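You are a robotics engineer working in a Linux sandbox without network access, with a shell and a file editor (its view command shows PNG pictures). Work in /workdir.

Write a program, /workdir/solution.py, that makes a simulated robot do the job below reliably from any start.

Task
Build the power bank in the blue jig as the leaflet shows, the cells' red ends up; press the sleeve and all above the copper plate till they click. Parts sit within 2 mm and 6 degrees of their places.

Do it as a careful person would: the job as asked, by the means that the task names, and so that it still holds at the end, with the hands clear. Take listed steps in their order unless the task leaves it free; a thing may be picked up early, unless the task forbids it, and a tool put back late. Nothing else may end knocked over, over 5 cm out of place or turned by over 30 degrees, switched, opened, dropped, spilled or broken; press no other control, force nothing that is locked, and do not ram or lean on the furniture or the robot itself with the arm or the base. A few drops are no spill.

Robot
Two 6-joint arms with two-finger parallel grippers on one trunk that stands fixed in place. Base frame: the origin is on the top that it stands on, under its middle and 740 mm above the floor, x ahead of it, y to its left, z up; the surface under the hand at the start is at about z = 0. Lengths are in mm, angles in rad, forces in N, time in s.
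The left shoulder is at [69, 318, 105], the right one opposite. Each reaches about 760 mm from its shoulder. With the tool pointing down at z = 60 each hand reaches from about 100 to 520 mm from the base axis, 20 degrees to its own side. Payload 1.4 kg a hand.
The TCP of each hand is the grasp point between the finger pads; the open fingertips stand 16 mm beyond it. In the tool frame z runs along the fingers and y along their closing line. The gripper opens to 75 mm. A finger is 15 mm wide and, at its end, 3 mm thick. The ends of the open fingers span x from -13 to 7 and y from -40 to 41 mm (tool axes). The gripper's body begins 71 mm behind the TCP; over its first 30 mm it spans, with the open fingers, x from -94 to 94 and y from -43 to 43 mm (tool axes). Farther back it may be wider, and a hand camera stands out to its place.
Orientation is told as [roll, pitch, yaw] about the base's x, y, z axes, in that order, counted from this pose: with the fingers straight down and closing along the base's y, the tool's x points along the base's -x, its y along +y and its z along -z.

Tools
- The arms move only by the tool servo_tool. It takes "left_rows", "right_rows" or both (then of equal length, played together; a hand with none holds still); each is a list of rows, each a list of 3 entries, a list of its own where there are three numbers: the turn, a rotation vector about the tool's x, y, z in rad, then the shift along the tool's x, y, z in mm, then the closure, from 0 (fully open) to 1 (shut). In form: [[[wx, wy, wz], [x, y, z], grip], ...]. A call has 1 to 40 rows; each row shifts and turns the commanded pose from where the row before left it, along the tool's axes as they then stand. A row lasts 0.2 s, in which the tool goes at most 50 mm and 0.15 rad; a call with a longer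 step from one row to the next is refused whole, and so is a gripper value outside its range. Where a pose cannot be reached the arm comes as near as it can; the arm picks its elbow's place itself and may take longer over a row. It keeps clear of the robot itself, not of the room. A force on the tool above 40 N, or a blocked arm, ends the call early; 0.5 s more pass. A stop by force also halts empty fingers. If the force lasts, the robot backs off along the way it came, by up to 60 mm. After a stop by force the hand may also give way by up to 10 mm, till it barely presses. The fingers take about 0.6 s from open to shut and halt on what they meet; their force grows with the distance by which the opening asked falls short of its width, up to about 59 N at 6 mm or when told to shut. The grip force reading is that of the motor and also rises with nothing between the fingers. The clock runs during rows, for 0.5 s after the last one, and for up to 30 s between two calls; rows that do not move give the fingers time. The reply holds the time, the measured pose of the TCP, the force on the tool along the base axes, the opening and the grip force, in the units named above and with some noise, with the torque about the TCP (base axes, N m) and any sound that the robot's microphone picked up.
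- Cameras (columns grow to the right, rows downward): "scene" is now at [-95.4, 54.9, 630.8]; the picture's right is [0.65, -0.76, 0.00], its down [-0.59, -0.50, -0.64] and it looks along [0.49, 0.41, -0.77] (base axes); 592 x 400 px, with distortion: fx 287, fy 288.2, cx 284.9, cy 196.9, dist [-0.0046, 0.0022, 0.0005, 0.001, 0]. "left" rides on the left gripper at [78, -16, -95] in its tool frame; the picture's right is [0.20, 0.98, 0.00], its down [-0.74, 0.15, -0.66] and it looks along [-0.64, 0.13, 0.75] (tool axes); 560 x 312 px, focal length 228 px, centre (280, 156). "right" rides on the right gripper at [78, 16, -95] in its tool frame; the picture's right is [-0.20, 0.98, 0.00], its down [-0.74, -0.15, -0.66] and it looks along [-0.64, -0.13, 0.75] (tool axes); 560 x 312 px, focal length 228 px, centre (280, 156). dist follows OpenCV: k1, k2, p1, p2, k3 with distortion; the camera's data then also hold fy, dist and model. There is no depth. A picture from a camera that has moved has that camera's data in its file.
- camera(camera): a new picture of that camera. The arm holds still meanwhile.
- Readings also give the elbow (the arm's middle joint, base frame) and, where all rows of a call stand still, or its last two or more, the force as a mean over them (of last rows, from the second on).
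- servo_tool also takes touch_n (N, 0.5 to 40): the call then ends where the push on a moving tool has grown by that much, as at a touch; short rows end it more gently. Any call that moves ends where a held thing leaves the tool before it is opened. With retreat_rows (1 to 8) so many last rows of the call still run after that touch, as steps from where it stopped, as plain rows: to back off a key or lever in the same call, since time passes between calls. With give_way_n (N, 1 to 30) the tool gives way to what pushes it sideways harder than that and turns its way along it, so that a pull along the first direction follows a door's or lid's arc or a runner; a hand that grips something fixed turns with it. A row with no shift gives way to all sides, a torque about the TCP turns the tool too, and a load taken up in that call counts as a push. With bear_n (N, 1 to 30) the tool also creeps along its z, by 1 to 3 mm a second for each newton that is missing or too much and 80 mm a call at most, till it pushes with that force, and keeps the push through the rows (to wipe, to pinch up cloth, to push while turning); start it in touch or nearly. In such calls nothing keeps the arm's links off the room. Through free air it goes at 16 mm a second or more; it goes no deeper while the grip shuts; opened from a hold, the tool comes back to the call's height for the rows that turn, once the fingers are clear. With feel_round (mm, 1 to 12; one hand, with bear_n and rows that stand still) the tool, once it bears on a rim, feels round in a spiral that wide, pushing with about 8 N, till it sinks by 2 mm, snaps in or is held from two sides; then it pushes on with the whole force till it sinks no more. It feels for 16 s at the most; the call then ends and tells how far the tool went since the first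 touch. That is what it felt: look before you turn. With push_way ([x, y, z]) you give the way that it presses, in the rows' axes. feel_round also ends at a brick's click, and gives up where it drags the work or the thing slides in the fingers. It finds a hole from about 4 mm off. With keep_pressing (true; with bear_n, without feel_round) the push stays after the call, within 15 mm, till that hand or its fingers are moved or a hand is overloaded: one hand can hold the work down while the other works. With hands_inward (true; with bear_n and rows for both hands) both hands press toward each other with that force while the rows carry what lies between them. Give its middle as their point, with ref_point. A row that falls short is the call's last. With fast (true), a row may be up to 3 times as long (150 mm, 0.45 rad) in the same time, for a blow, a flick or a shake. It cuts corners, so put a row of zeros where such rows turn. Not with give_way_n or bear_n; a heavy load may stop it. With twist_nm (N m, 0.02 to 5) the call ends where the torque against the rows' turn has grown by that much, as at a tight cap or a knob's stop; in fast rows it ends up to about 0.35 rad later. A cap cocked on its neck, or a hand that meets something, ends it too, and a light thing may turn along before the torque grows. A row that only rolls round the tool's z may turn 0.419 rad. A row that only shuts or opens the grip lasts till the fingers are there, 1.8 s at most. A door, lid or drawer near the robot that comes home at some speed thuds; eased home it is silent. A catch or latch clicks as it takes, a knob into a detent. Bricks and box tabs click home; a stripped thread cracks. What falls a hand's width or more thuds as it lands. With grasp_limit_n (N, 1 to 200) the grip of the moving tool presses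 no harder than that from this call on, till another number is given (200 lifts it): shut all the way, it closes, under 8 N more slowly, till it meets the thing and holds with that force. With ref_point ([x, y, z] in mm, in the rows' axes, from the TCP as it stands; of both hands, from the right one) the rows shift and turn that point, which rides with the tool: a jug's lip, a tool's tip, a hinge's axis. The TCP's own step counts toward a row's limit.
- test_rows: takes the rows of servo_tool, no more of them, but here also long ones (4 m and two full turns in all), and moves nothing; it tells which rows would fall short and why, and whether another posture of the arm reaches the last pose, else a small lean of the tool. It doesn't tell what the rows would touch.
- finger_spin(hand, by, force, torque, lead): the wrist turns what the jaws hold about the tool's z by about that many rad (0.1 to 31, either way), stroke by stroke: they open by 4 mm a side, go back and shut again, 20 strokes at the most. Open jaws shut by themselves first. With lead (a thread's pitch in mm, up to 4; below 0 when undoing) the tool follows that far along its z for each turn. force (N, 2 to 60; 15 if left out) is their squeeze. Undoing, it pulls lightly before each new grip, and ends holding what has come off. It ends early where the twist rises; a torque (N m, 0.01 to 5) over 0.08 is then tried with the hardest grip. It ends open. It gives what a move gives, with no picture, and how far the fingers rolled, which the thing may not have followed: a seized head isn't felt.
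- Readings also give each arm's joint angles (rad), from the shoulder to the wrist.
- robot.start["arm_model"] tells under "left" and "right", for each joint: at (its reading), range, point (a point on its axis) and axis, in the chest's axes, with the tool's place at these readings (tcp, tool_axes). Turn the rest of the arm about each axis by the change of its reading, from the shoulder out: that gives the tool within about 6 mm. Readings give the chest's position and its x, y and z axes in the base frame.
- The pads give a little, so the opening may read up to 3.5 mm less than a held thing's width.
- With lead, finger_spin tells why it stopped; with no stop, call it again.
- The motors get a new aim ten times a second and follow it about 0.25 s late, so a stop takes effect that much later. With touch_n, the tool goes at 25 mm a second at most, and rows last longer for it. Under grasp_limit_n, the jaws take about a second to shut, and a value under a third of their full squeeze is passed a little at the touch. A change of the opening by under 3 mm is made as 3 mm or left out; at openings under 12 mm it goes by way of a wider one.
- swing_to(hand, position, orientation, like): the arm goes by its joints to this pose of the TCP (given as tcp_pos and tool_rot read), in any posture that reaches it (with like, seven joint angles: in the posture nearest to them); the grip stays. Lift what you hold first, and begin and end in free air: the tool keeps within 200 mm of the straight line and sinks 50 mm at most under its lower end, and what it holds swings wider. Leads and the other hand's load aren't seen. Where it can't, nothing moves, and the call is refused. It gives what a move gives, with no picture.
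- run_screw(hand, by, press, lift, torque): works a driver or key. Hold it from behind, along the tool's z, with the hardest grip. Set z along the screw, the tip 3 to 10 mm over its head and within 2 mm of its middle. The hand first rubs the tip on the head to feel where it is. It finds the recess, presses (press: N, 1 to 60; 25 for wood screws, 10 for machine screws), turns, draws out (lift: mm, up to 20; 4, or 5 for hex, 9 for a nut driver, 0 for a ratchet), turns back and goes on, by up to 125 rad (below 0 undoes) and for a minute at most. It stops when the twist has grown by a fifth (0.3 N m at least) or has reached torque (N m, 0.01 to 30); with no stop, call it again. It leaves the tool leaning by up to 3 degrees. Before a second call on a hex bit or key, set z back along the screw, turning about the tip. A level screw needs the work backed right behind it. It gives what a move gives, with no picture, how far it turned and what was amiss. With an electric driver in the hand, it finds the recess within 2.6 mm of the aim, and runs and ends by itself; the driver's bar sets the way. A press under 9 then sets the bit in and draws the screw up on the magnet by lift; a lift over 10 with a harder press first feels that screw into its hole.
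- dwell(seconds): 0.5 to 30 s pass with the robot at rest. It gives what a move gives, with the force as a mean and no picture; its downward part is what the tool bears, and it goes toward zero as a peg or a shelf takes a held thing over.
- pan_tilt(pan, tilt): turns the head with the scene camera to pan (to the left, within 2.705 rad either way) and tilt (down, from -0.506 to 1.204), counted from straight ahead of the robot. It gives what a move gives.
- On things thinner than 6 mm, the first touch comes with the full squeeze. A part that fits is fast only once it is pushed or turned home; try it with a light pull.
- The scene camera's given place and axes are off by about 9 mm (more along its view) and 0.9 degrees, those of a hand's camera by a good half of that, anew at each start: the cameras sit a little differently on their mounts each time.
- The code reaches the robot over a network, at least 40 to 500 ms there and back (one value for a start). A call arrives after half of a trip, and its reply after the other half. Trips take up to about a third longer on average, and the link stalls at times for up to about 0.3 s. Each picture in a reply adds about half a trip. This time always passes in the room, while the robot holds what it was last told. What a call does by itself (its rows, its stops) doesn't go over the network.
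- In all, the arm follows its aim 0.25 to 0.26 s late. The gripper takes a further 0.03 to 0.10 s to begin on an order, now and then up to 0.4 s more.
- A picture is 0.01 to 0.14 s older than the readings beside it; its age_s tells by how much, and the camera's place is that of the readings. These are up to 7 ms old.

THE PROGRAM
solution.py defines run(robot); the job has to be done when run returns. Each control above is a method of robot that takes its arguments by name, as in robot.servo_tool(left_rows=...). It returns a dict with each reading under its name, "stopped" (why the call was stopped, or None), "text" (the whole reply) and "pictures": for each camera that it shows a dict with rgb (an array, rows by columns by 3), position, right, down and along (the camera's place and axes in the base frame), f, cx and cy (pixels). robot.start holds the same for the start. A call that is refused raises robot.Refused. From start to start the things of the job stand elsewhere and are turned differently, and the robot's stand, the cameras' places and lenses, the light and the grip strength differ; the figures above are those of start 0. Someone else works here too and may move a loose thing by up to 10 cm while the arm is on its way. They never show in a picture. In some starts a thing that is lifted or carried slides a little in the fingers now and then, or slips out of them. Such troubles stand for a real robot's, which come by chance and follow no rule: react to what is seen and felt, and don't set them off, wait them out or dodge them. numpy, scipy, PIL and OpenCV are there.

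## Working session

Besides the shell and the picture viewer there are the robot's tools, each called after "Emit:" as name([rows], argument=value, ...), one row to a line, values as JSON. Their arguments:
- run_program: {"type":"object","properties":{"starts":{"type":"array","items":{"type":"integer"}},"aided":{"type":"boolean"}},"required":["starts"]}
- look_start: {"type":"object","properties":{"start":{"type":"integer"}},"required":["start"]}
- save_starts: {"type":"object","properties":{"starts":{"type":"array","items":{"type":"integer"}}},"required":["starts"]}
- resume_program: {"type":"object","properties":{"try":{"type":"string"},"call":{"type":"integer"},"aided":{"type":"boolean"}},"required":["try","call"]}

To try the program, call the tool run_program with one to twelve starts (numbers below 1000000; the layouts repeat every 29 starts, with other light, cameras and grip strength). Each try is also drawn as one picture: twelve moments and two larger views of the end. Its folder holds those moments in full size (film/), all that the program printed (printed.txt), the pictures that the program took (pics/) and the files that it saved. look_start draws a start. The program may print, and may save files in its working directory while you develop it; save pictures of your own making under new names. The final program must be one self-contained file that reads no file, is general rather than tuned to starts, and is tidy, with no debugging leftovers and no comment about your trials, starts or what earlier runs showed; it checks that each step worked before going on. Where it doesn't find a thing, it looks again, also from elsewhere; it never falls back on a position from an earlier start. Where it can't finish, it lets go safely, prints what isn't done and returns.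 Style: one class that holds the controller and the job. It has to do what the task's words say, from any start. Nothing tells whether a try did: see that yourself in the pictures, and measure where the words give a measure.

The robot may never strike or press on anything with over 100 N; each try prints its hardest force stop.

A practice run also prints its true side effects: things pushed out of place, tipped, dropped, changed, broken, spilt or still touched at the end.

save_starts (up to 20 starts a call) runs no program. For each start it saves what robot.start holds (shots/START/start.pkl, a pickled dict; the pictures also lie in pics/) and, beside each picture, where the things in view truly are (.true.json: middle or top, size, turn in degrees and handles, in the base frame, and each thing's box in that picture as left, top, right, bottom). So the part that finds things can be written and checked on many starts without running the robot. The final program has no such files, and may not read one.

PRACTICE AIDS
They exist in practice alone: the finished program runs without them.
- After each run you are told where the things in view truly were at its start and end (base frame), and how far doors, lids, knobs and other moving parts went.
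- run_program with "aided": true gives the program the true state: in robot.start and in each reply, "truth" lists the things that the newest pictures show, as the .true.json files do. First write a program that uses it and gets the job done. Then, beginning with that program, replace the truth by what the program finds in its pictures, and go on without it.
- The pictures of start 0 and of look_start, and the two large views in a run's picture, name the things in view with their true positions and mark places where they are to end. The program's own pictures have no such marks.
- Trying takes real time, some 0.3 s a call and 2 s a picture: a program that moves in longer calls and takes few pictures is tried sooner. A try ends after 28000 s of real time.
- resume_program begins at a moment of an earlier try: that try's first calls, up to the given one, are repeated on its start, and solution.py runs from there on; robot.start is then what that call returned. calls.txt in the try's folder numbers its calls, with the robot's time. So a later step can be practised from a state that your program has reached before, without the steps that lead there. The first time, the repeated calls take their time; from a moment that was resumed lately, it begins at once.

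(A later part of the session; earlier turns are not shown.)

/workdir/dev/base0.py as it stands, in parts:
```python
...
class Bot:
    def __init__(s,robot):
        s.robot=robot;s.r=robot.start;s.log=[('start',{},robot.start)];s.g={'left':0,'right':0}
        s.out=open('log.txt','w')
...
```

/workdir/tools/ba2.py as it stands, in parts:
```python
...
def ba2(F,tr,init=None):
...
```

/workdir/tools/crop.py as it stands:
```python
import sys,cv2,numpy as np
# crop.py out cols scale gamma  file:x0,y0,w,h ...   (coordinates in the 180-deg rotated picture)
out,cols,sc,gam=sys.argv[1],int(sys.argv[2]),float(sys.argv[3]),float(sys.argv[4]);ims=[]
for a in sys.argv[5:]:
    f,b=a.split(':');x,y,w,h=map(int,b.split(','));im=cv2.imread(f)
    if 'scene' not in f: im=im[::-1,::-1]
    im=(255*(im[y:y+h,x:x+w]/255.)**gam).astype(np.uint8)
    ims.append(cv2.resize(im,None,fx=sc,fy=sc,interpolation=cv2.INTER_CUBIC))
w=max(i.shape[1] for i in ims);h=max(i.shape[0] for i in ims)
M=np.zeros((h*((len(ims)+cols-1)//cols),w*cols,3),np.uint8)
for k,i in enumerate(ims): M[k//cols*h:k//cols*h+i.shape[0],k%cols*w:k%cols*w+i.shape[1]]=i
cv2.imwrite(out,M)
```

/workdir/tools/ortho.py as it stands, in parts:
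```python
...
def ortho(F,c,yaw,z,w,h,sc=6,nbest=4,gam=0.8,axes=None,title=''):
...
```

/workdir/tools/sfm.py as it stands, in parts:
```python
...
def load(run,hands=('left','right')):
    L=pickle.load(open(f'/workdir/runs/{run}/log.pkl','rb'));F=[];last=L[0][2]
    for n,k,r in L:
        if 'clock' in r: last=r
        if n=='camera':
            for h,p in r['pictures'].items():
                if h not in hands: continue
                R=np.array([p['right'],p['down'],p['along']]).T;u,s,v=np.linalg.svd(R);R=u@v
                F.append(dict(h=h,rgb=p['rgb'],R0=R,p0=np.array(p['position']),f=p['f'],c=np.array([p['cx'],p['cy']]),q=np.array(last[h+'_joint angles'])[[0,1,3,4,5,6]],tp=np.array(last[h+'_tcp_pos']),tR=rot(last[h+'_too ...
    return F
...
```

View /workdir/view/a.png

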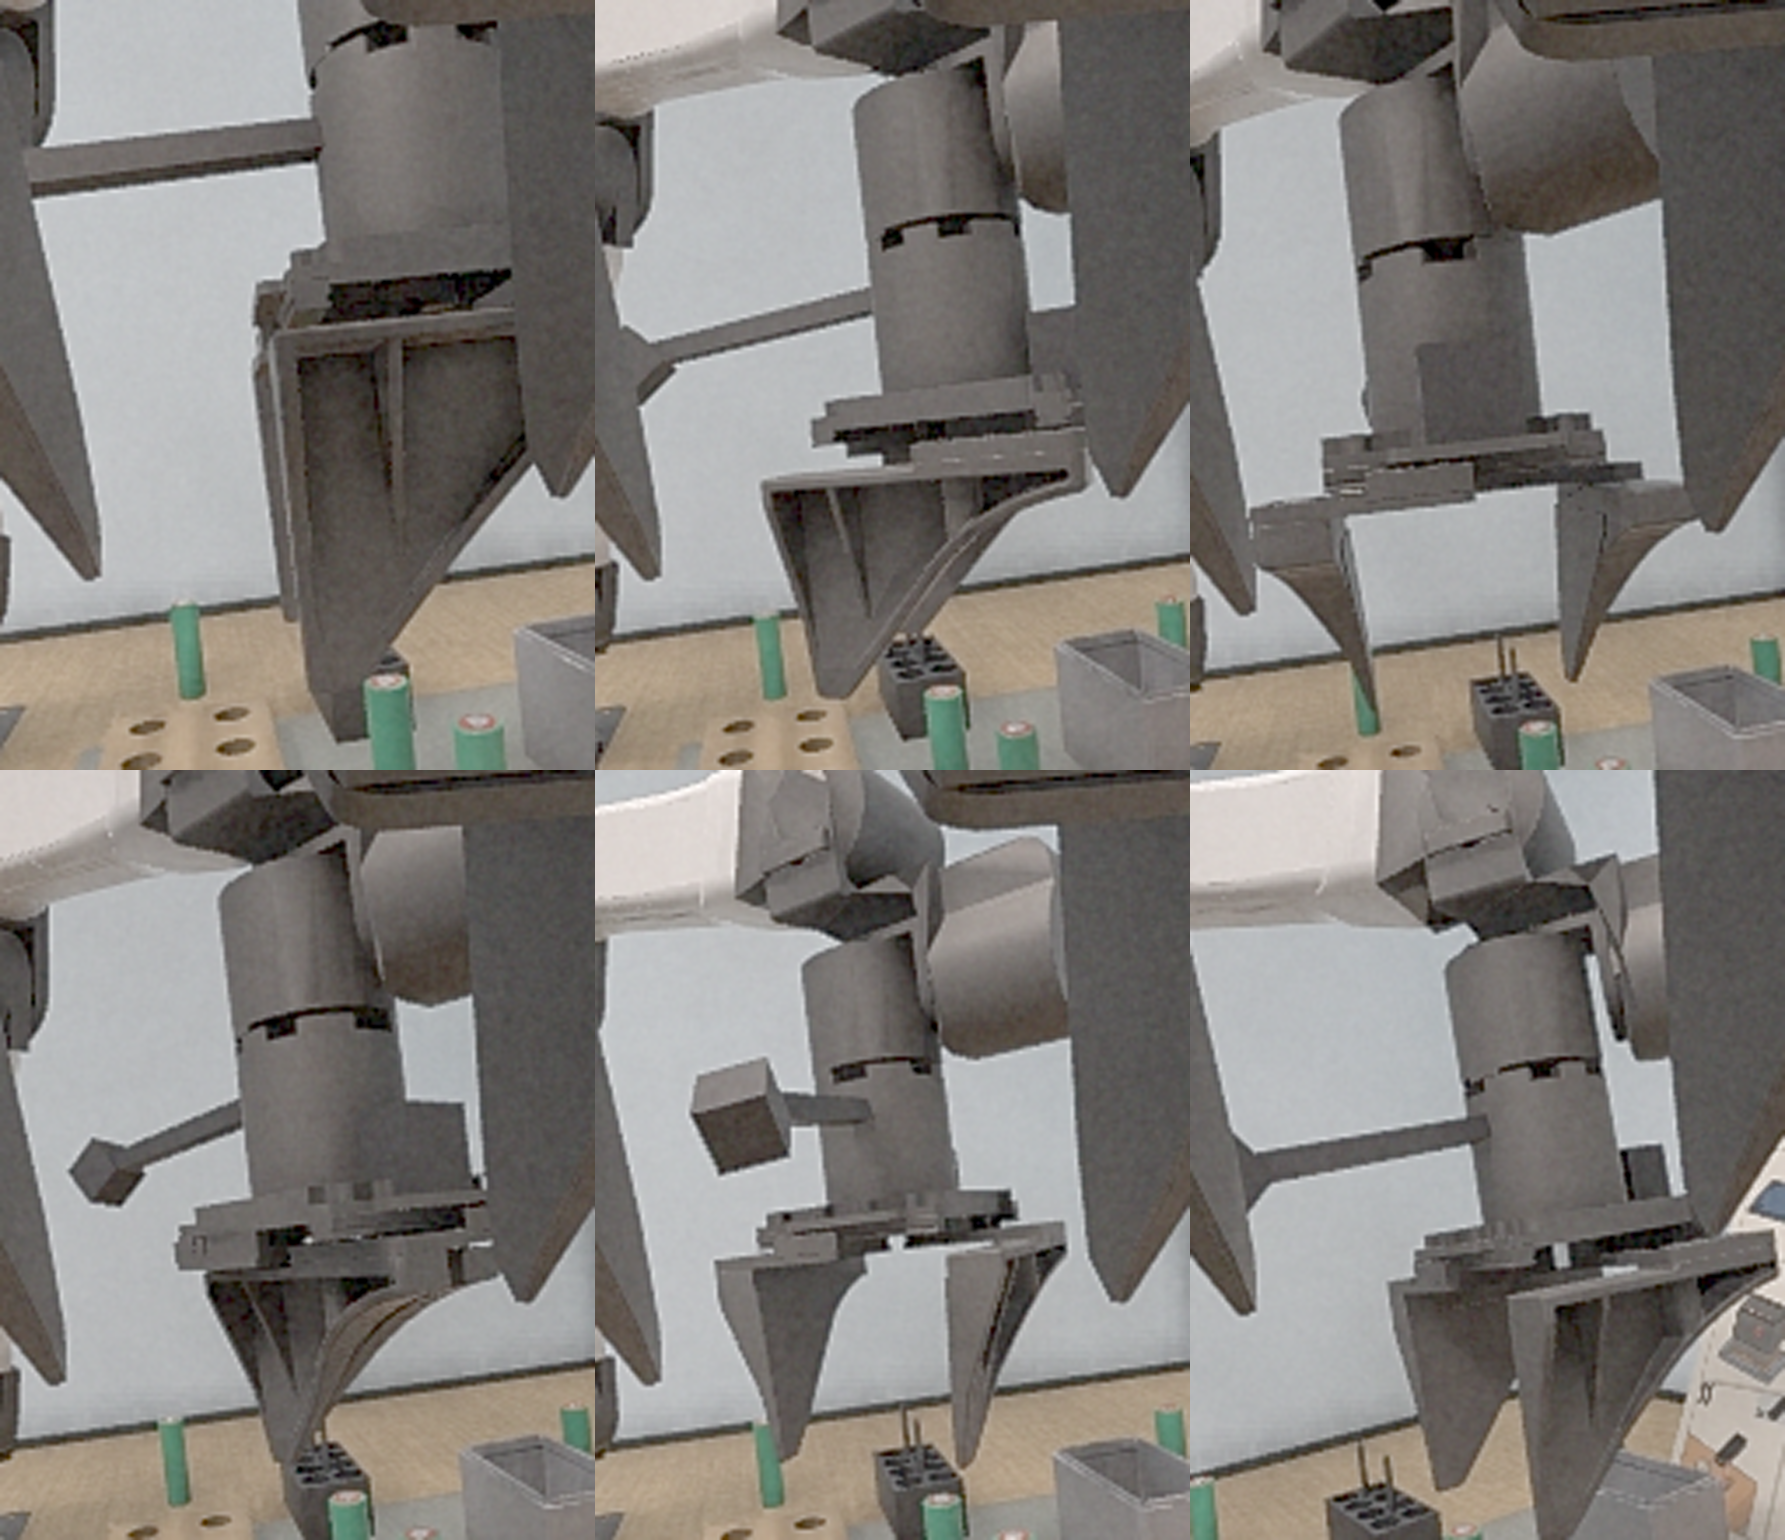

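```bash
cd /workdir
python3 - <<'E'
import pickle,numpy as np,cv2
np.set_printoptions(precision=2,suppress=True,linewidth=170)
def feat(rgb):
    L=np.log(cv2.GaussianBlur(rgb.astype(np.float32),(0,0),0.8)+10);return np.dstack([L[...,0]-L[...,1],L[...,2]-L[...,1],L.mean(2)])
def mode(f,c,r=0.12):
    c=np.array(c)
    for i in range(8):
        m=(np.linalg.norm(f[:,:2]-c,axis=1)<r)&(f[:,2]>4)
        if m.sum()<20: return np.full(3,np.nan)
        c=np.median(f[m,:2],0)
    return np.r_[c,np.median(f[m,2])]
for s in range(0,29,2):
    st=pickle.load(open(f'shots/{s}/start.pkl','rb'))
    o=[]
    f=feat(st['pictures']['scene']['rgb']).reshape(-1,3);w=mode(f,(0.2,-0.35))
    print(s,'wood',w,'or',mode(f,(0.65,-0.7),.25)-w,'blue',mode(f,(-0.3,0.35),.15)-w,'green',mode(f,(-0.8,-0.3),.3)-w,'L',mode(feat(st['pictures']['left']['rgb']).reshape(-1,3),(0.2,-0.35)),'R',mode(feat(st['pictures']['right']['rgb']).reshape(-1,3),(0.2,-0.35)),[round(st['pictures'][c]['f']) for c in('scene','left','right')],st['pictures']['scene']['dist'][0])
E
```

```text
0 wood [ 0.23 -0.29  4.96] or [ 0.4  -0.23 -0.39] blue [-0.41  0.55 -0.39] green [-0.12  0.21  0.09] L [ 0.16 -0.26  4.73] R [ 0.17 -0.28  4.89] [287, 228, 228] -0.0046
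2 wood [ 0.15 -0.31  4.98] or [ 0.36 -0.2  -0.38] blue [-0.38  0.51 -0.16] green [-0.22  0.3   0.15] L [ 0.2  -0.35  4.9 ] R [ 0.2  -0.35  4.93] [235, 228, 228] -0.0046
4 wood [ 0.12 -0.27  4.82] or [ 0.4  -0.28 -0.36] blue [-0.42  0.54 -0.3 ] green [-0.15  0.25  0.11] L [ 0.11 -0.27  4.59] R [ 0.14 -0.29  4.76] [231, 228, 228] -0.0046
6 wood [ 0.14 -0.29  4.83] or [ 0.37 -0.19 -0.24] blue [-0.4   0.53 -0.15] green [-0.12  0.21  0.1 ] L [ 0.18 -0.3   4.64] R [ 0.18 -0.32  4.87] [298, 228, 228] -0.0046
8 wood [ 0.12 -0.27  4.73] or [ 0.4  -0.24 -0.35] blue [-0.41  0.53 -0.19] green [-0.22  0.29  0.26] L [ 0.15 -0.3   4.44] R [ 0.13 -0.26  4.66] [246, 228, 228] -0.0046
10 wood [ 0.18 -0.3   4.68] or [ 0.4  -0.26 -0.37] blue [-0.41  0.54 -0.18] green [-0.67 -0.02 -0.44] L [ 0.18 -0.32  4.51] R [ 0.22 -0.31  4.6 ] [300, 228, 228] -0.0046
12 wood [ 0.11 -0.27  4.82] or [ 0.39 -0.21 -0.35] blue [-0.39  0.52 -0.13] green [-0.12  0.2   0.06] L [ 0.12 -0.25  4.52] R [ 0.12 -0.24  4.63] [283, 228, 228] -0.0046
14 wood [ 0.11 -0.27  4.96] or [ 0.42 -0.31 -0.32] blue [-0.42  0.54 -0.23] green [-0.1   0.19 -0.03] L [ 0.1  -0.27  4.8 ] R [ 0.1  -0.28  4.9 ] [311, 228, 228] -0.0046
16 wood [ 0.13 -0.29  4.85] or [ 0.39 -0.22 -0.36] blue [-0.39  0.52 -0.15] green [-0.11  0.2   0.03] L [ 0.18 -0.32  4.67] R [ 0.2  -0.33  4.7 ] [277, 228, 228] -0.0046
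18 wood [ 0.15 -0.27  4.89] or [ 0.4  -0.24 -0.41] blue [-0.4   0.53 -0.19] green [-0.13  0.21  0.08] L [ 0.09 -0.23  4.74] R [ 0.15 -0.28  4.7 ] [262, 228, 228] -0.0046
20 wood [ 0.14 -0.24  4.89] or [ 0.4  -0.23 -0.25] blue [-0.42  0.54 -0.19] green [-0.1   0.19 -0.04] L [ 0.13 -0.21  4.7 ] R [ 0.15 -0.26  4.73] [304, 228, 228] -0.0046
22 wood [ 0.18 -0.34  4.9 ] or [ 0.37 -0.21 -0.28] blue [nan nan nan] green [-0.22  0.3   0.23] L [ 0.16 -0.29  4.66] R [ 0.21 -0.33  4.62] [248, 228, 228] -0.0046
24 wood [ 0.16 -0.27  4.78] or [ 0.4  -0.26 -0.42] blue [-0.4   0.53 -0.26] green [-0.2   0.27  0.12] L [ 0.2  -0.27  4.56] R [ 0.22 -0.31  4.64] [250, 228, 228] -0.0046
26 wood [ 0.16 -0.32  4.99] or [ 0.4  -0.27 -0.37] blue [-0.39  0.51 -0.18] green [-0.27  0.16 -0.23] L [ 0.15 -0.3   4.8 ] R [ 0.14 -0.3   5.02] [304, 228, 228] -0.0046
28 wood [ 0.22 -0.35  4.72] or [ 0.38 -0.19 -0.38] blue [nan nan nan] green [-0.1  0.2 -0.1] L [ 0.2  -0.33  4.54] R [ 0.2  -0.33  4.52] [245, 228, 228] -0.0046
```

```bash
mkdir -p /workdir/src; cd /workdir; cat > src/00_head.py <<'E'
"""Builds the power bank in the blue jig, as its leaflet shows.

The arms' readings are some degrees off, so the program first calibrates each arm on
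pictures of the jig. From then on it finds every part by fitting a model of its edges
to the hand camera's picture, and guides part and seat together by the same means.
Lengths are in mm, angles in rad, poses are 4 x 4 matrices in the base frame.
"""
import itertools
from types import SimpleNamespace as Record

import cv2
import numpy as np
from scipy.spatial.transform import Rotation

X, Y, Z = np.eye(3)
DOWN = np.diag([-1.0, 1.0, -1.0])
SIDE = {"left": -1, "right": 1}
JOINT_LOW = np.array([-2.583, -1.535, 0.035, -1.535, 0.035, -2.059])
JOINT_HIGH = np.array([3.019, 2.059, 3.054, 1.535, 3.106, 2.059])
WRIST_TO_TCP = np.array([44.0, 0.0, 166.35])


def turn(vector):
    return cv2.Rodrigues(np.asarray(vector, float))[0]


def turn_of(matrix):
    return Rotation.from_matrix(matrix[:3, :3]).as_rotvec()


def pose(place=(0, 0, 0), axes=np.eye(3)):
    matrix = np.eye(4)
    matrix[:3, :3], matrix[:3, 3] = axes, place
    return matrix


def flat(x, y, z=0.0, yaw=0.0):
    return pose((x, y, z), turn(Z * yaw))


def inverse(matrix):
    return pose(-matrix[:3, :3].T @ matrix[:3, 3], matrix[:3, :3].T)


def carry(matrix, points):
    return np.asarray(points) @ matrix[:3, :3].T + matrix[:3, 3]


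def nudge(matrix, twist):
    """Turns a pose about its own origin by twist[:3] and shifts it by twist[3:]."""
    return pose(matrix[:3, 3] + twist[3:], turn(twist[:3]) @ matrix[:3, :3])


def gap(first, second):
    """The twist that nudges the first pose onto the second."""
    return np.r_[turn_of(second[:3, :3] @ first[:3, :3].T), second[:3, 3] - first[:3, 3]]


def yaw_of(matrix):
    return np.arctan2(matrix[1, 0], matrix[0, 0])


def wrap(angle, period=2 * np.pi):
    return (angle + period / 2) % period - period / 2


def norm(vectors):
    return np.linalg.norm(vectors, axis=-1)


def unit(vectors):
    return vectors / (norm(vectors)[..., None] + 1e-12)


def spread(tilt, yaw, across, height):
    """Covariance of a twist, from standard deviations in degrees and mm."""
    return np.diag(np.r_[np.radians([tilt, tilt, yaw]), across, across, height] ** 2)


def block(colour, length, width, low, high, x=0.0, y=0.0, corner=0.0, kind="solid"):
    """One layer of a shape: a rounded rectangle that is solid, a hole or only a mark."""
    return Record(colour=colour, length=length, width=width, low=low, high=high, x=x, y=y,
                  corner=corner, kind=kind)


def disc(colour, diameter, low, high, x=0.0, y=0.0, kind="solid"):
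    return block(colour, diameter, diameter, low, high, x, y, diameter / 2, kind)


def mirrored(x, y):
    return sorted({(a * x, b * y) for a in (-1, 1) for b in (-1, 1)})


E
cat > src/05_shapes.py <<'E'
# Colours as ranges of log(red / green), log(blue / green) and log brightness against the table.
COLOURS = {
    "blue": ((-0.75, -0.13), (0.10, 0.60), (-1.5, 0.7)),
    "orange": ((0.42, 1.30), (-1.30, -0.33), (-1.5, 0.6)),
    "copper": ((0.36, 1.00), (-0.90, -0.28), (-1.2, 0.6)),
    "green": ((-1.80, -0.32), (-0.65, 0.00), (-1.6, 0.5)),
    "red": ((0.55, 1.80), (-0.25, 0.25), (-1.3, 0.5)),
    "cyan": ((-1.20, -0.25), (-0.02, 0.30), (-0.6, 1.0)),
    "black": ((-0.15, 0.22), (-0.22, 0.20), (-3.0, -0.55)),
    "grey": ((-0.03, 0.12), (-0.04, 0.14), (-1.4, 0.6)),
    "white": ((-0.08, 0.15), (-0.18, 0.08), (0.25, 1.5)),
    "steel": ((-0.12, 0.20), (-0.22, 0.12), (-0.8, 1.5)),
    "yellow": ((0.05, 0.35), (-1.00, -0.38), (-0.6, 1.0)),
    "wood": ((0.10, 0.32), (-0.48, -0.18), (-1.0, 0.6)),
    "finger": ((-0.20, 0.35), (-0.30, 0.20), (-3.0, -0.40)),
}
SOCKETS = mirrored(10.8, 10.8) + mirrored(32.4, 10.8)

# Each shape stands on z = 0 with its length along x.
SHAPES = {
    "jig": [block("blue", 135, 80, 0, 10, corner=5)]
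    + [block("blue", 16, 4, 10, 13, x, y) for x, y in mirrored(43, 30.5)]
    + [block("blue", 4, 16, 10, 13, x, y) for x, y in mirrored(52.5, 21)]
    + [disc("steel", 6, 10, 10, x, y, "mark") for x, y in mirrored(62, 33.5)],
    "bottom cap": [block("orange", 100, 56, 0, 7, corner=4),
                   block("orange", 90, 46, 2.5, 7, kind="hole")]
    + [block("orange", 2, 46, 7, 10.4, x, y) for x, y in mirrored(46, 0)]
    + [block("orange", 29, 2, 7, 10.4, x, y) for x, y in mirrored(30.5, 24)],
    "spring plate": [block("white", 89, 45, 0, 1.6, corner=2)],
    "cell frame": [block("black", 89, 45, 0, 36)]
    + [disc("black", 19, 0, 36, x, y, "hole") for x, y in SOCKETS]
    + [disc("black", 4.5, 36, 73, x, y) for x, y in mirrored(21.6, 0)],
    "cell": [disc("green", 18.3, 0, 65), disc("red", 14.5, 65, 65, kind="mark")],
    "sleeve": [block("grey", 100, 56, 0, 62, corner=4), block("grey", 94, 50, 62, 65),
               block("grey", 90, 46, 0, 65, kind="hole")],
    "copper plate": [block("copper", 89, 45, 0, 1.6, corner=2), block("black", 23, 22, 1.6, 6)]
    + [disc("copper", 5.5, 0, 1.6, x, y, "hole") for x, y in mirrored(21.6, 0)]
    + [disc("steel", 7, 1.6, 1.6, x, y, "mark") for x, y in mirrored(32.4, 10.8)]
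    + [block("black", 8, 22, 1.6, 6, x, y) for x, y in mirrored(40, 0)]
    + [block("black", 8, 2, 1.6, 10, x, y) for x, y in mirrored(33, 21.5)],
    "board": [block("blue", 80, 40, 0, 1.6, corner=2)],
    "top cap": [block("orange", 100, 56, 0, 26, corner=4),
                disc("orange", 21, 24, 26, -22, 0, "hole"),
                disc("orange", 14, 24, 26, 7, 8, "hole"),
                disc("orange", 11, 24, 26, 11, -9, "hole"),
                block("orange", 8, 33, 24, 26, 31, 0, kind="hole")],
    "port cover": [block("black", 12, 38, 5, 8, corner=3)],
    "indicator": [disc("black", 20, 0, 12), disc("cyan", 14, 12, 12, kind="mark")],
    "torch": [disc("steel", 13, 0, 12), disc("yellow", 7, 12, 12, kind="mark")],
    "button": [disc("red", 10, 0, 14)],
}


E
cat > src/20_vision.py <<'E'
    # ------------------------------------------------------------------ models

    @staticmethod
    def rim_of(layer):
        """The corners of a layer's outline, counter-clockwise."""
        radius = min(layer.corner, layer.length / 2, layer.width / 2)
        half = np.array([layer.length, layer.width]) / 2 - radius
        steps = int(np.clip(radius * 2, 4, 12)) if radius else 0
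        points = []
        for quarter, signs in enumerate(((1, 1), (-1, 1), (-1, -1), (1, -1))):
            angles = (quarter + np.linspace(0, 1, steps + 1)) * np.pi / 2
            points += list(half * signs + radius * np.c_[np.cos(angles), np.sin(angles)])
        points = np.array(points) + (layer.x, layer.y)
        return points[norm(points - np.roll(points, 1, 0)) > 1e-6]

    def model_of(self, layers):
        """A shape's height map, for sight lines and clearances, and samples of its edges."""
        half = np.max([[abs(k.x) + k.length / 2, abs(k.y) + k.width / 2] for k in layers], 0) + 1
        heights = np.full(np.ceil(half[::-1] * 2 * GRID).astype(int), -1.0, np.float32)
        rims, posts = [], []
        for index, layer in enumerate(layers):
            points = self.rim_of(layer)
            if layer.kind != "mark":
                level = layer.high if layer.kind == "solid" else layer.low or -1
                cv2.fillPoly(heights, [np.int32(((points + half) * GRID - 0.5) * 16)], level, shift=4)
            sides = np.roll(points, -1, 0) - points
            normals = unit(sides[:, ::-1] * (1, -1)) * (-1 if layer.kind == "hole" else 1)
            along = np.r_[0, np.cumsum(norm(sides))]
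            count = int(max(12, along[-1] / SPACING))
            marks = (np.arange(count) + 0.5) * along[-1] / count
            side = np.searchsorted(along, marks) - 1
            places = points[side] + unit(sides[side]) * (marks - along[side])[:, None]
            outline = layer.kind != "hole" and (index == 0 or layer.colour != layers[0].colour)
            tags = [layer.low, layer.high, list(COLOURS).index(layer.colour), outline, index]
            rims.append(np.c_[places, normals[side], np.tile(tags, (count, 1))])
            if layer.kind == "solid" and layer.high - layer.low > 3:
                posts.append(np.c_[points, normals, np.tile(tags, (len(points), 1)),
                                   np.roll(normals, 1, 0)])
        top = max(k.high for k in layers)
        return Record(half=half, top=top, heights=heights, inner=cv2.erode(heights, np.ones((4, 4))),
                      rims=np.vstack(rims), posts=np.vstack(posts or [np.zeros((0, 11))]),
                      radius=norm(half - 1))

    @staticmethod
    def height_at(model, heights, points):
        cells = ((points[..., :2] + model.half) * GRID).astype(int)
        return heights[np.clip(cells[..., 1], 0, heights.shape[0] - 1),
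                       np.clip(cells[..., 0], 0, heights.shape[1] - 1)]

    def hides(self, name, place, eye, points):
        """Which of the points the shape hides from the eye."""
        model, back = self.models[name], inverse(place)
        start = carry(back, points)
        ray = unit(carry(back, eye) - start) + 1e-9
        limits = (np.array([np.r_[-model.half, 0], np.r_[model.half, model.top]])[:, None] - start) / ray
        near = np.maximum(limits.min(0).max(1), 1.0)
        far = np.minimum(limits.max(0).min(1), norm(eye - points))
        hidden = far > near
        if hidden.any():
            near, far = near[hidden, None], far[hidden, None]
            steps = near + (far - near) * np.linspace(0, 1, int((far - near).max() / 1.2) + 2)
            path = start[hidden, None] + steps[..., None] * ray[hidden, None]
            below = path[..., 2] < self.height_at(model, model.inner, path) - 0.2
            hidden[hidden] = (below & (path[..., 2] > 0.2)).any(1)
        return hidden

    def edges_of(self, name, place, view):
        """Rows of point, tangent, way into the shape, colour, outline flag, layer for its edges."""
        model, eye = self.models[name], carry(inverse(place), view.pose[:3, 3])
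        scale = view.f / norm(eye - Z * model.top / 2)
        rims = model.rims[::int(max(1, 2.2 / (SPACING * scale)))]
        normal = np.c_[rims[:, 2:4], np.zeros(len(rims))]
        tangent, tags = np.cross(Z, normal), rims[:, 6:9]
        low, high = np.c_[rims[:, :2], rims[:, 4]], np.c_[rims[:, :2], rims[:, 5]]
        facing = (unit(eye - high) * normal).sum(1)
        wall = facing * (rims[:, 5] - rims[:, 4]) * scale
        above, under = eye[2] > rims[:, 5], (eye[2] < 0) & (rims[:, 4] == 0)
        upper = np.c_[high, tangent, np.where(above[:, None], -normal, -Z), tags]
        upper[(wall > 0) & above, 10] = 0
        lower = np.c_[low, tangent, np.where(wall[:, None] > 0, Z, -normal), tags]
        lower[(wall > 0) & under, 10] = 0
        rows = [upper[np.where(above, (wall <= 0) | (wall > 2.2), wall > 0)], lower[(wall > 0) | under]]
        posts = model.posts
        sight = unit(eye[:2] - posts[:, :2])
        after, before = (sight * posts[:, 2:4]).sum(1), (sight * posts[:, 9:11]).sum(1)
        for post in posts[after * before < 0]:
            count = int(max(2, (post[5] - post[4]) * min(1 / SPACING, scale / 2.5)))
            inward = np.r_[-post[2:4] - post[9:11], 0]
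            inward -= unit(np.r_[eye[:2] - post[:2], 0]) * (inward[:2] @ unit(eye[:2] - post[:2]))
            levels = post[4] + (post[5] - post[4]) * (np.arange(count) + 0.5) / count
            rows.append(np.c_[np.tile(post[:2], (count, 1)), levels,
                              np.tile(np.r_[Z, inward, post[6:9]], (count, 1))])
        rows = np.vstack(rows)
        rows[:, :9] = (rows[:, :9].reshape(-1, 3) @ place[:3, :3].T).reshape(-1, 9)
        rows[:, :3] += place[:3, 3]
        return rows

    # ------------------------------------------------------------------ pictures

    def view_of(self, camera, picture):
        rgb, f = np.asarray(picture["rgb"]), picture["f"]
        centre = np.array([picture["cx"], picture["cy"]]) - 0.5
        if "dist" in picture:
            lens = np.array([[f, 0, centre[0]], [0, picture["fy"], centre[1]], [0, 0, 1]])
            even = np.array([[f, 0, centre[0]], [0, f, centre[1]], [0, 0, 1]])
            rgb = cv2.undistort(rgb, lens, np.array(picture["dist"], float), None, even)
        image = cv2.GaussianBlur(rgb.astype(np.float32), (0, 0), 0.5)
        logs = np.log(cv2.GaussianBlur(image, (0, 0), 0.5) + 10)
        tones = np.dstack([logs[..., 0] - logs[..., 1], logs[..., 2] - logs[..., 1], logs.mean(2)])
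        sample = tones[::3, ::3].reshape(-1, 3)
        casts = self.casts.setdefault(camera, [])
        wood = np.array([0.16, -0.29, 4.75])
        for _ in range(4):
            near = sample[(norm(sample[:, :2] - wood[:2]) < 0.11) & (sample[:, 2] > 3.9)]
            wood = np.median(near, 0) if len(near) > 300 else wood
        casts.append(wood)
        tones -= np.r_[np.median(casts, 0)[:2] - (0.16, -0.29), np.percentile(sample[:, 2], 65)]
        left, _, right = np.linalg.svd(np.c_[picture["right"], picture["down"], picture["along"]])
        told = pose(picture["position"], left @ right)
        return Record(camera=camera, image=image, tones=tones, f=f, centre=centre, told=told,
                      pose=told, free=np.ones(rgb.shape[:2], np.uint8), maps={})

    @staticmethod
    def project(view, points):
        local = (points - view.pose[:3, 3]) @ view.pose[:3, :3]
        return view.centre + view.f * local[..., :2] / np.maximum(local[..., 2:], 5)

    @staticmethod
    def unproject(view, pixel, height):
        ray = view.pose[:3, :3] @ np.r_[(np.asarray(pixel) - view.centre) / view.f, 1]
        return view.pose[:3, 3] + ray * (height - view.pose[2, 3]) / min(ray[2], -0.02)

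    @staticmethod
    def lookup(image, pixels, *first):
        cells = np.rint(pixels).astype(int)
        return image[(*first, np.clip(cells[..., 1], 0, image.shape[len(first)] - 1),
                      np.clip(cells[..., 0], 0, image.shape[len(first) + 1] - 1))]

    @staticmethod
    def likeness(tones, colour):
        """How well tones match a colour (a name or an array of indices), from 0 to 1."""
        ranges = np.array(COLOURS[colour]) if isinstance(colour, str) else COLOUR_TABLE[colour]
        outside = np.maximum(ranges[..., 0] - tones, tones - ranges[..., 1]) / (0.08, 0.08, 0.25)
        return np.clip(1 - outside.max(-1), 0, 1)

    def colour_map(self, view, colour):
        if colour not in view.maps:
            view.maps[colour] = np.float32(self.likeness(view.tones, colour))
        return view.maps[colour]

    @staticmethod
    def edge_maps(view):
        """Edge strength in eight directions, widened by a pixel."""
        if "edges" not in view.maps:
            across, down = (cv2.Sobel(view.image, -1, *order) / 8 for order in ((1, 0), (0, 1)))
            light, maps = view.image.mean(2) + 30, []
            for angle in np.arange(8) * np.pi / 8:
                normal = norm(across * np.cos(angle) + down * np.sin(angle))
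                tangent = norm(down * np.cos(angle) - across * np.sin(angle))
                strength = np.float32(np.maximum(normal - tangent, 0) / light) ** 2
                strength = cv2.dilate(strength / (strength + EDGE ** 2), np.ones((3, 3)))
                maps.append(cv2.GaussianBlur(strength, (0, 0), 0.7))
            view.maps["edges"] = np.array(maps)
        return view.maps["edges"]

    def seen_edges(self, view, parts, place, others=()):
        """The edge samples of a rigid group that the view shows, with their pixels and normals."""
        placed = [(name, place @ offset) for name, offset in parts]
        rows = np.vstack([self.edges_of(name, where, view) for name, where in placed])
        total = len(rows)
        for name, where in placed + list(others):
            if name in self.models:
                rows = rows[~self.hides(name, where, view.pose[:3, 3], rows[:, :3])]
                total = len(rows) if any(where is own for _, own in placed) else total
        pixels = self.project(view, rows[:, :3])
        along = self.project(view, rows[:, :3] + 0.1 * rows[:, 3:6]) - pixels
        normals = unit(along[:, ::-1] * (1, -1))
        inward = ((self.project(view, rows[:, :3] + 0.1 * rows[:, 6:9]) - pixels) * normals).sum(1)
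        normals[inward > 0] *= -1
        shown = ((pixels > 2) & (pixels < np.array(view.free.shape[::-1]) - 3)).all(1)
        shown &= self.lookup(view.free, pixels) > 0
        return Record(rows=rows[shown], pixels=pixels[shown], normals=normals[shown],
                      share=shown.sum() / max(total, 1))

    def edge_offers(self, view, seen, reach):
        """Offsets along each sample's normal at which the picture has an edge, and their merit."""
        steps = np.arange(-reach - 2, reach + 2.1, 0.5)
        path = np.float32(seen.pixels[:, None] + steps[:, None] * seen.normals[:, None])
        tangent = np.float32(seen.normals[:, None, ::-1] * (1, -1))
        profile = sum(cv2.remap(view.image, path + shift * tangent, None, cv2.INTER_LINEAR,
                                borderMode=cv2.BORDER_REPLICATE) for shift in (-1, 0, 1)) / 3
        slope = norm(profile[:, 2:] - profile[:, :-2])
        before, peak, after = slope[:, 2:-4], slope[:, 3:-3], slope[:, 4:-2]
        offsets = steps[4:-4] + 0.25 * (before - after) / np.minimum(before - 2 * peak + after, -1e-6)
        strength = (peak / (profile[:, 4:-4].mean(2) + 30)) ** 2
        tones = cv2.remap(view.tones, path, None, cv2.INTER_LINEAR, borderMode=cv2.BORDER_REPLICATE)
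        like = self.likeness(tones, seen.rows[:, 9].astype(int)[:, None])
        inside = np.maximum(like[:, :-8], like[:, 1:-7])
        merit = strength / (strength + EDGE ** 2) * (0.1 + 0.9 * inside)
        merit *= np.where(seen.rows[:, 10:11] > 0, 1 - 0.6 * like[:, 8:], 0.7)
        return offsets, merit * ((peak > before) & (peak >= after))

    @staticmethod
    def slopes(view, seen, origin):
        """How far each sample moves along its normal, in pixels, for a twist about the origin."""
        local = (seen.rows[:, :3] - view.pose[:3, 3]) @ view.pose[:3, :3]
        push = np.c_[seen.normals, -(seen.normals * local[:, :2]).sum(1) / local[:, 2]]
        push = (push * view.f / local[:, 2:]) @ view.pose[:3, :3].T
        return np.c_[np.cross(seen.rows[:, :3] - origin, push), push]

    def fit(self, view, parts, start, doubt, others=(), first=None, widths=(2.0, 1.0, 0.6)):
        """Fits a rigid group's edges to the view, from a pose with the covariance `doubt`."""
        place = start if first is None else first
        prior = np.linalg.inv(doubt)
        found = Record(pose=place, doubt=doubt, weight=np.zeros((6, 6)), score=0.0, share=0.0, count=0)
        for width in widths:
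            seen = self.seen_edges(view, parts, place, others)
            if len(seen.rows) < 6:
                return found
            offsets, merit = self.edge_offers(view, seen, np.ceil(2 * width + 1))
            slopes, shift = self.slopes(view, seen, place[:3, 3]), np.zeros(6)
            noise = 0.35 ** 2 * max(1.0, len(slopes) / 30)
            for _ in range(4):
                pull = merit * np.exp(-0.5 * ((offsets - (slopes @ shift)[:, None]) / width) ** 2)
                best = np.arange(len(pull)), pull.argmax(1)
                weight = slopes.T * pull[best] @ slopes / noise
                shift = np.linalg.solve(weight + prior, slopes.T @ (pull[best] * offsets[best]) / noise
                                        + prior @ gap(place, start))
            place = nudge(place, shift)
        return Record(pose=place, doubt=np.linalg.inv(weight + prior), weight=weight, share=seen.share,
                      score=pull[best].sum() / np.where(seen.rows[:, 10] > 0, 1, 0.7).sum(),
                      count=len(slopes), seen=seen, pull=pull[best], miss=offsets[best] - slopes @ shift)

    def search(self, view, parts, start, reach, swing, others=(), axes=np.eye(3)):
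        """The best few poses within `reach` along two axes and `swing` round the third."""
        step = 2.4 * norm(start[:3, 3] - view.pose[:3, 3]) / view.f
        radius = max(self.models[name].radius for name, _ in parts)
        line = np.arange(-np.ceil(reach / step), np.ceil(reach / step) + 1) * step
        shifts = np.array(list(itertools.product(line, line))) @ axes[:, :2].T
        count = int(np.ceil(swing * radius / (1.5 * step)))
        edges, found = self.edge_maps(view), []
        for angle in np.linspace(-swing, swing, 2 * count + 1):
            place = nudge(start, np.r_[axes[:, 2] * angle, 0, 0, 0])
            seen = self.seen_edges(view, parts, place, others)
            if len(seen.rows) < 6:
                continue
            some = np.unique(np.linspace(0, len(seen.rows) - 1, 130).astype(int))
            rows, normals = seen.rows[some], seen.normals[some]
            pixels = self.project(view, rows[:, :3] + shifts[:, None])
            way = np.rint(np.arctan2(normals[:, 1], normals[:, 0]) * 8 / np.pi).astype(int) % 8
            merit = self.lookup(edges, pixels, way)
            for index in np.unique(rows[:, 9]).astype(int):
                own, like = rows[:, 9] == index, self.colour_map(view, list(COLOURS)[index])
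                inside, outside = (self.lookup(like, pixels[:, own] + k * normals[own]) for k in (-2.0, 2.5))
                merit[:, own] *= (0.1 + 0.9 * inside) * np.where(rows[own, 10] > 0, 1 - 0.6 * outside, 0.7)
            scores = np.where(self.lookup(view.free, pixels) > 0, merit, 0.2).mean(1)
            found += [(scores[k], nudge(place, np.r_[0, 0, 0, shifts[k]])) for k in np.argsort(-scores)[:6]]
        best = []
        for _, place in sorted(found, key=lambda entry: -entry[0]):
            apart = (gap(place, other) * np.r_[[radius] * 3, 1, 1, 1] for other in best)
            if all(norm(twist) > 2.5 * step for twist in apart):
                best.append(place)
                if len(best) == 3:
                    break
        return best

    def locate(self, view, parts, start, doubt, reach, swing, others=()):
        """Searches round a pose and fits the most promising places; gives the best fit."""
        fits = [self.fit(view, parts, start, doubt, others, first)
                for first in self.search(view, parts, start, reach, swing, others) or [start]]
        return max(fits, key=lambda found: found.score * min(1.0, found.count / 15))

E
sed -i 's/^SOCKETS = /COLOUR_TABLE = np.array(list(COLOURS.values()))\nGRID = 4  # cells of a height map to the mm\nSPACING = 1.6  # between the samples of an edge\nEDGE = 0.07  # the contrast at which an edge counts by half\nSOCKETS = /' src/05_shapes.py
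cat > dev/vis.py <<'E'
import sys,pickle,numpy as np,cv2
src=open('/workdir/src/00_head.py').read()+open('/workdir/src/05_shapes.py').read()+'class V:\n    def __init__(self):\n        self.casts={};self.models={n:self.model_of(l) for n,l in SHAPES.items()}\n'+open('/workdir/src/20_vision.py').read()
exec(src)
np.set_printoptions(precision=2,suppress=True,linewidth=170)
I4=np.eye(4)
def overlay(v,view,fits,sc=3,pad=25,box=None,gam=.75,title=''):
    px=np.vstack([f.seen.pixels for f in fits if f.count] or [np.array([[0,0],[559,311]])])
    lo=np.maximum(px.min(0)-pad,0).astype(int);hi=np.minimum(px.max(0)+pad,view.free.shape[::-1]).astype(int)
    if box: sc=min(box[0]/(hi[0]-lo[0]),box[1]/(hi[1]-lo[1]))
    im=(255*np.clip(view.image[lo[1]:hi[1],lo[0]:hi[0]]/235,0,1)**gam).astype(np.uint8)[...,::-1]
    im=cv2.resize(im,None,fx=sc,fy=sc,interpolation=cv2.INTER_CUBIC)
    for f in fits:
        if not f.count: continue
        for p,w in zip(f.seen.pixels,f.pull):
            cv2.circle(im,tuple(np.rint(((p-lo+.5)*sc-.5)*16).astype(int)),14,(0,255,0) if w>.25 else (255,0,255),-1,cv2.LINE_AA,4)
    if view.camera!='scene': im=im[::-1,::-1].copy()
    cv2.putText(im,title,(3,12),0,.42,(0,255,255))
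    return im
def tile(ims,cols,out):
    w=max(i.shape[1] for i in ims);h=max(i.shape[0] for i in ims)
    M=np.zeros((h*((len(ims)+cols-1)//cols),w*cols,3),np.uint8)
    for k,i in enumerate(ims): M[k//cols*h:k//cols*h+i.shape[0],k%cols*w:k%cols*w+i.shape[1]]=i
    cv2.imwrite(out,M)
E
cat > /tmp/t.py <<'E'
exec(open('/workdir/dev/vis.py').read())
import time
F,Xp,x=pickle.load(open('/workdir/dev/ba11.pkl','rb'))
v=V()
def mk(f):
    w=v.view_of(f['h'],dict(rgb=f['rgb'],f=f['f'],cx=280,cy=156,position=f['p'],right=f['R'][:,0],down=f['R'][:,1],along=f['R'][:,2]))
    w.free=(255-cv2.imread(f'/workdir/dev/mask_{f["h"]}.png',0))//255;return w
N={f['name']:f for f in F};ims=[]
r=np.radians
for n,name,T,reach,sw in [('006/053_left','jig',flat(215,10,0,r(-90)),12,.2),('006/053_left','bottom cap',flat(281,6,0,r(-91)),12,.2),('006/043_left','top cap',flat(400,25,0,r(-70)),15,.4),('006/016_left','cell frame',flat(308,293,0,r(-89)),12,.2),('006/003_left','sleeve',flat(405,154,0,r(-86)),12,.2),('006/021_left','cell',flat(209,365,0,0),12,0),('006/098_right','copper plate',flat(318,-202,16,r(-98)),15,.2),('006/091_right','board',flat(396,-215,16,r(-98)),15,.2),('006/106_right','indicator',flat(158,-130,0,0),15,0)]:
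    w=mk(N[n]);t=time.time();f=v.locate(w,[(name,I4)],T,spread(.3,10,15,1),reach,sw)
    print(name,f.pose[:3,3],np.degrees(yaw_of(f.pose)).round(1),round(f.score,2),f.count,round(f.share,2),round(time.time()-t,2))
    ims.append(overlay(v,w,[f],box=(600,420),title=name))
tile(ims,3,'/workdir/view/a.png')
E
python3 /tmp/t.py
```

```text
jig [215.18   6.04  -2.17] -89.4 0.63 297 0.51 0.17
bottom cap [285.81   6.41  -1.53] -90.7 0.47 767 1.0 0.17
top cap [408.98  22.7   -4.21] -78.2 0.58 442 1.0 0.18
cell frame [312.73 292.8   -1.27] -88.1 0.71 628 0.94 0.2
sleeve [408.68 155.98  -2.58] -86.1 0.54 484 0.82 0.16
cell [211.78 367.14  -3.82] 3.7 0.59 136 1.0 0.12
copper plate [ 317.23 -201.93   14.85] -98.2 0.26 379 0.75 0.3
board [ 398.41 -217.53    8.67] -98.1 0.59 147 1.0 0.15
indicator [ 161.73 -134.14   -3.81] 8.1 0.72 94 1.0 0.1
```

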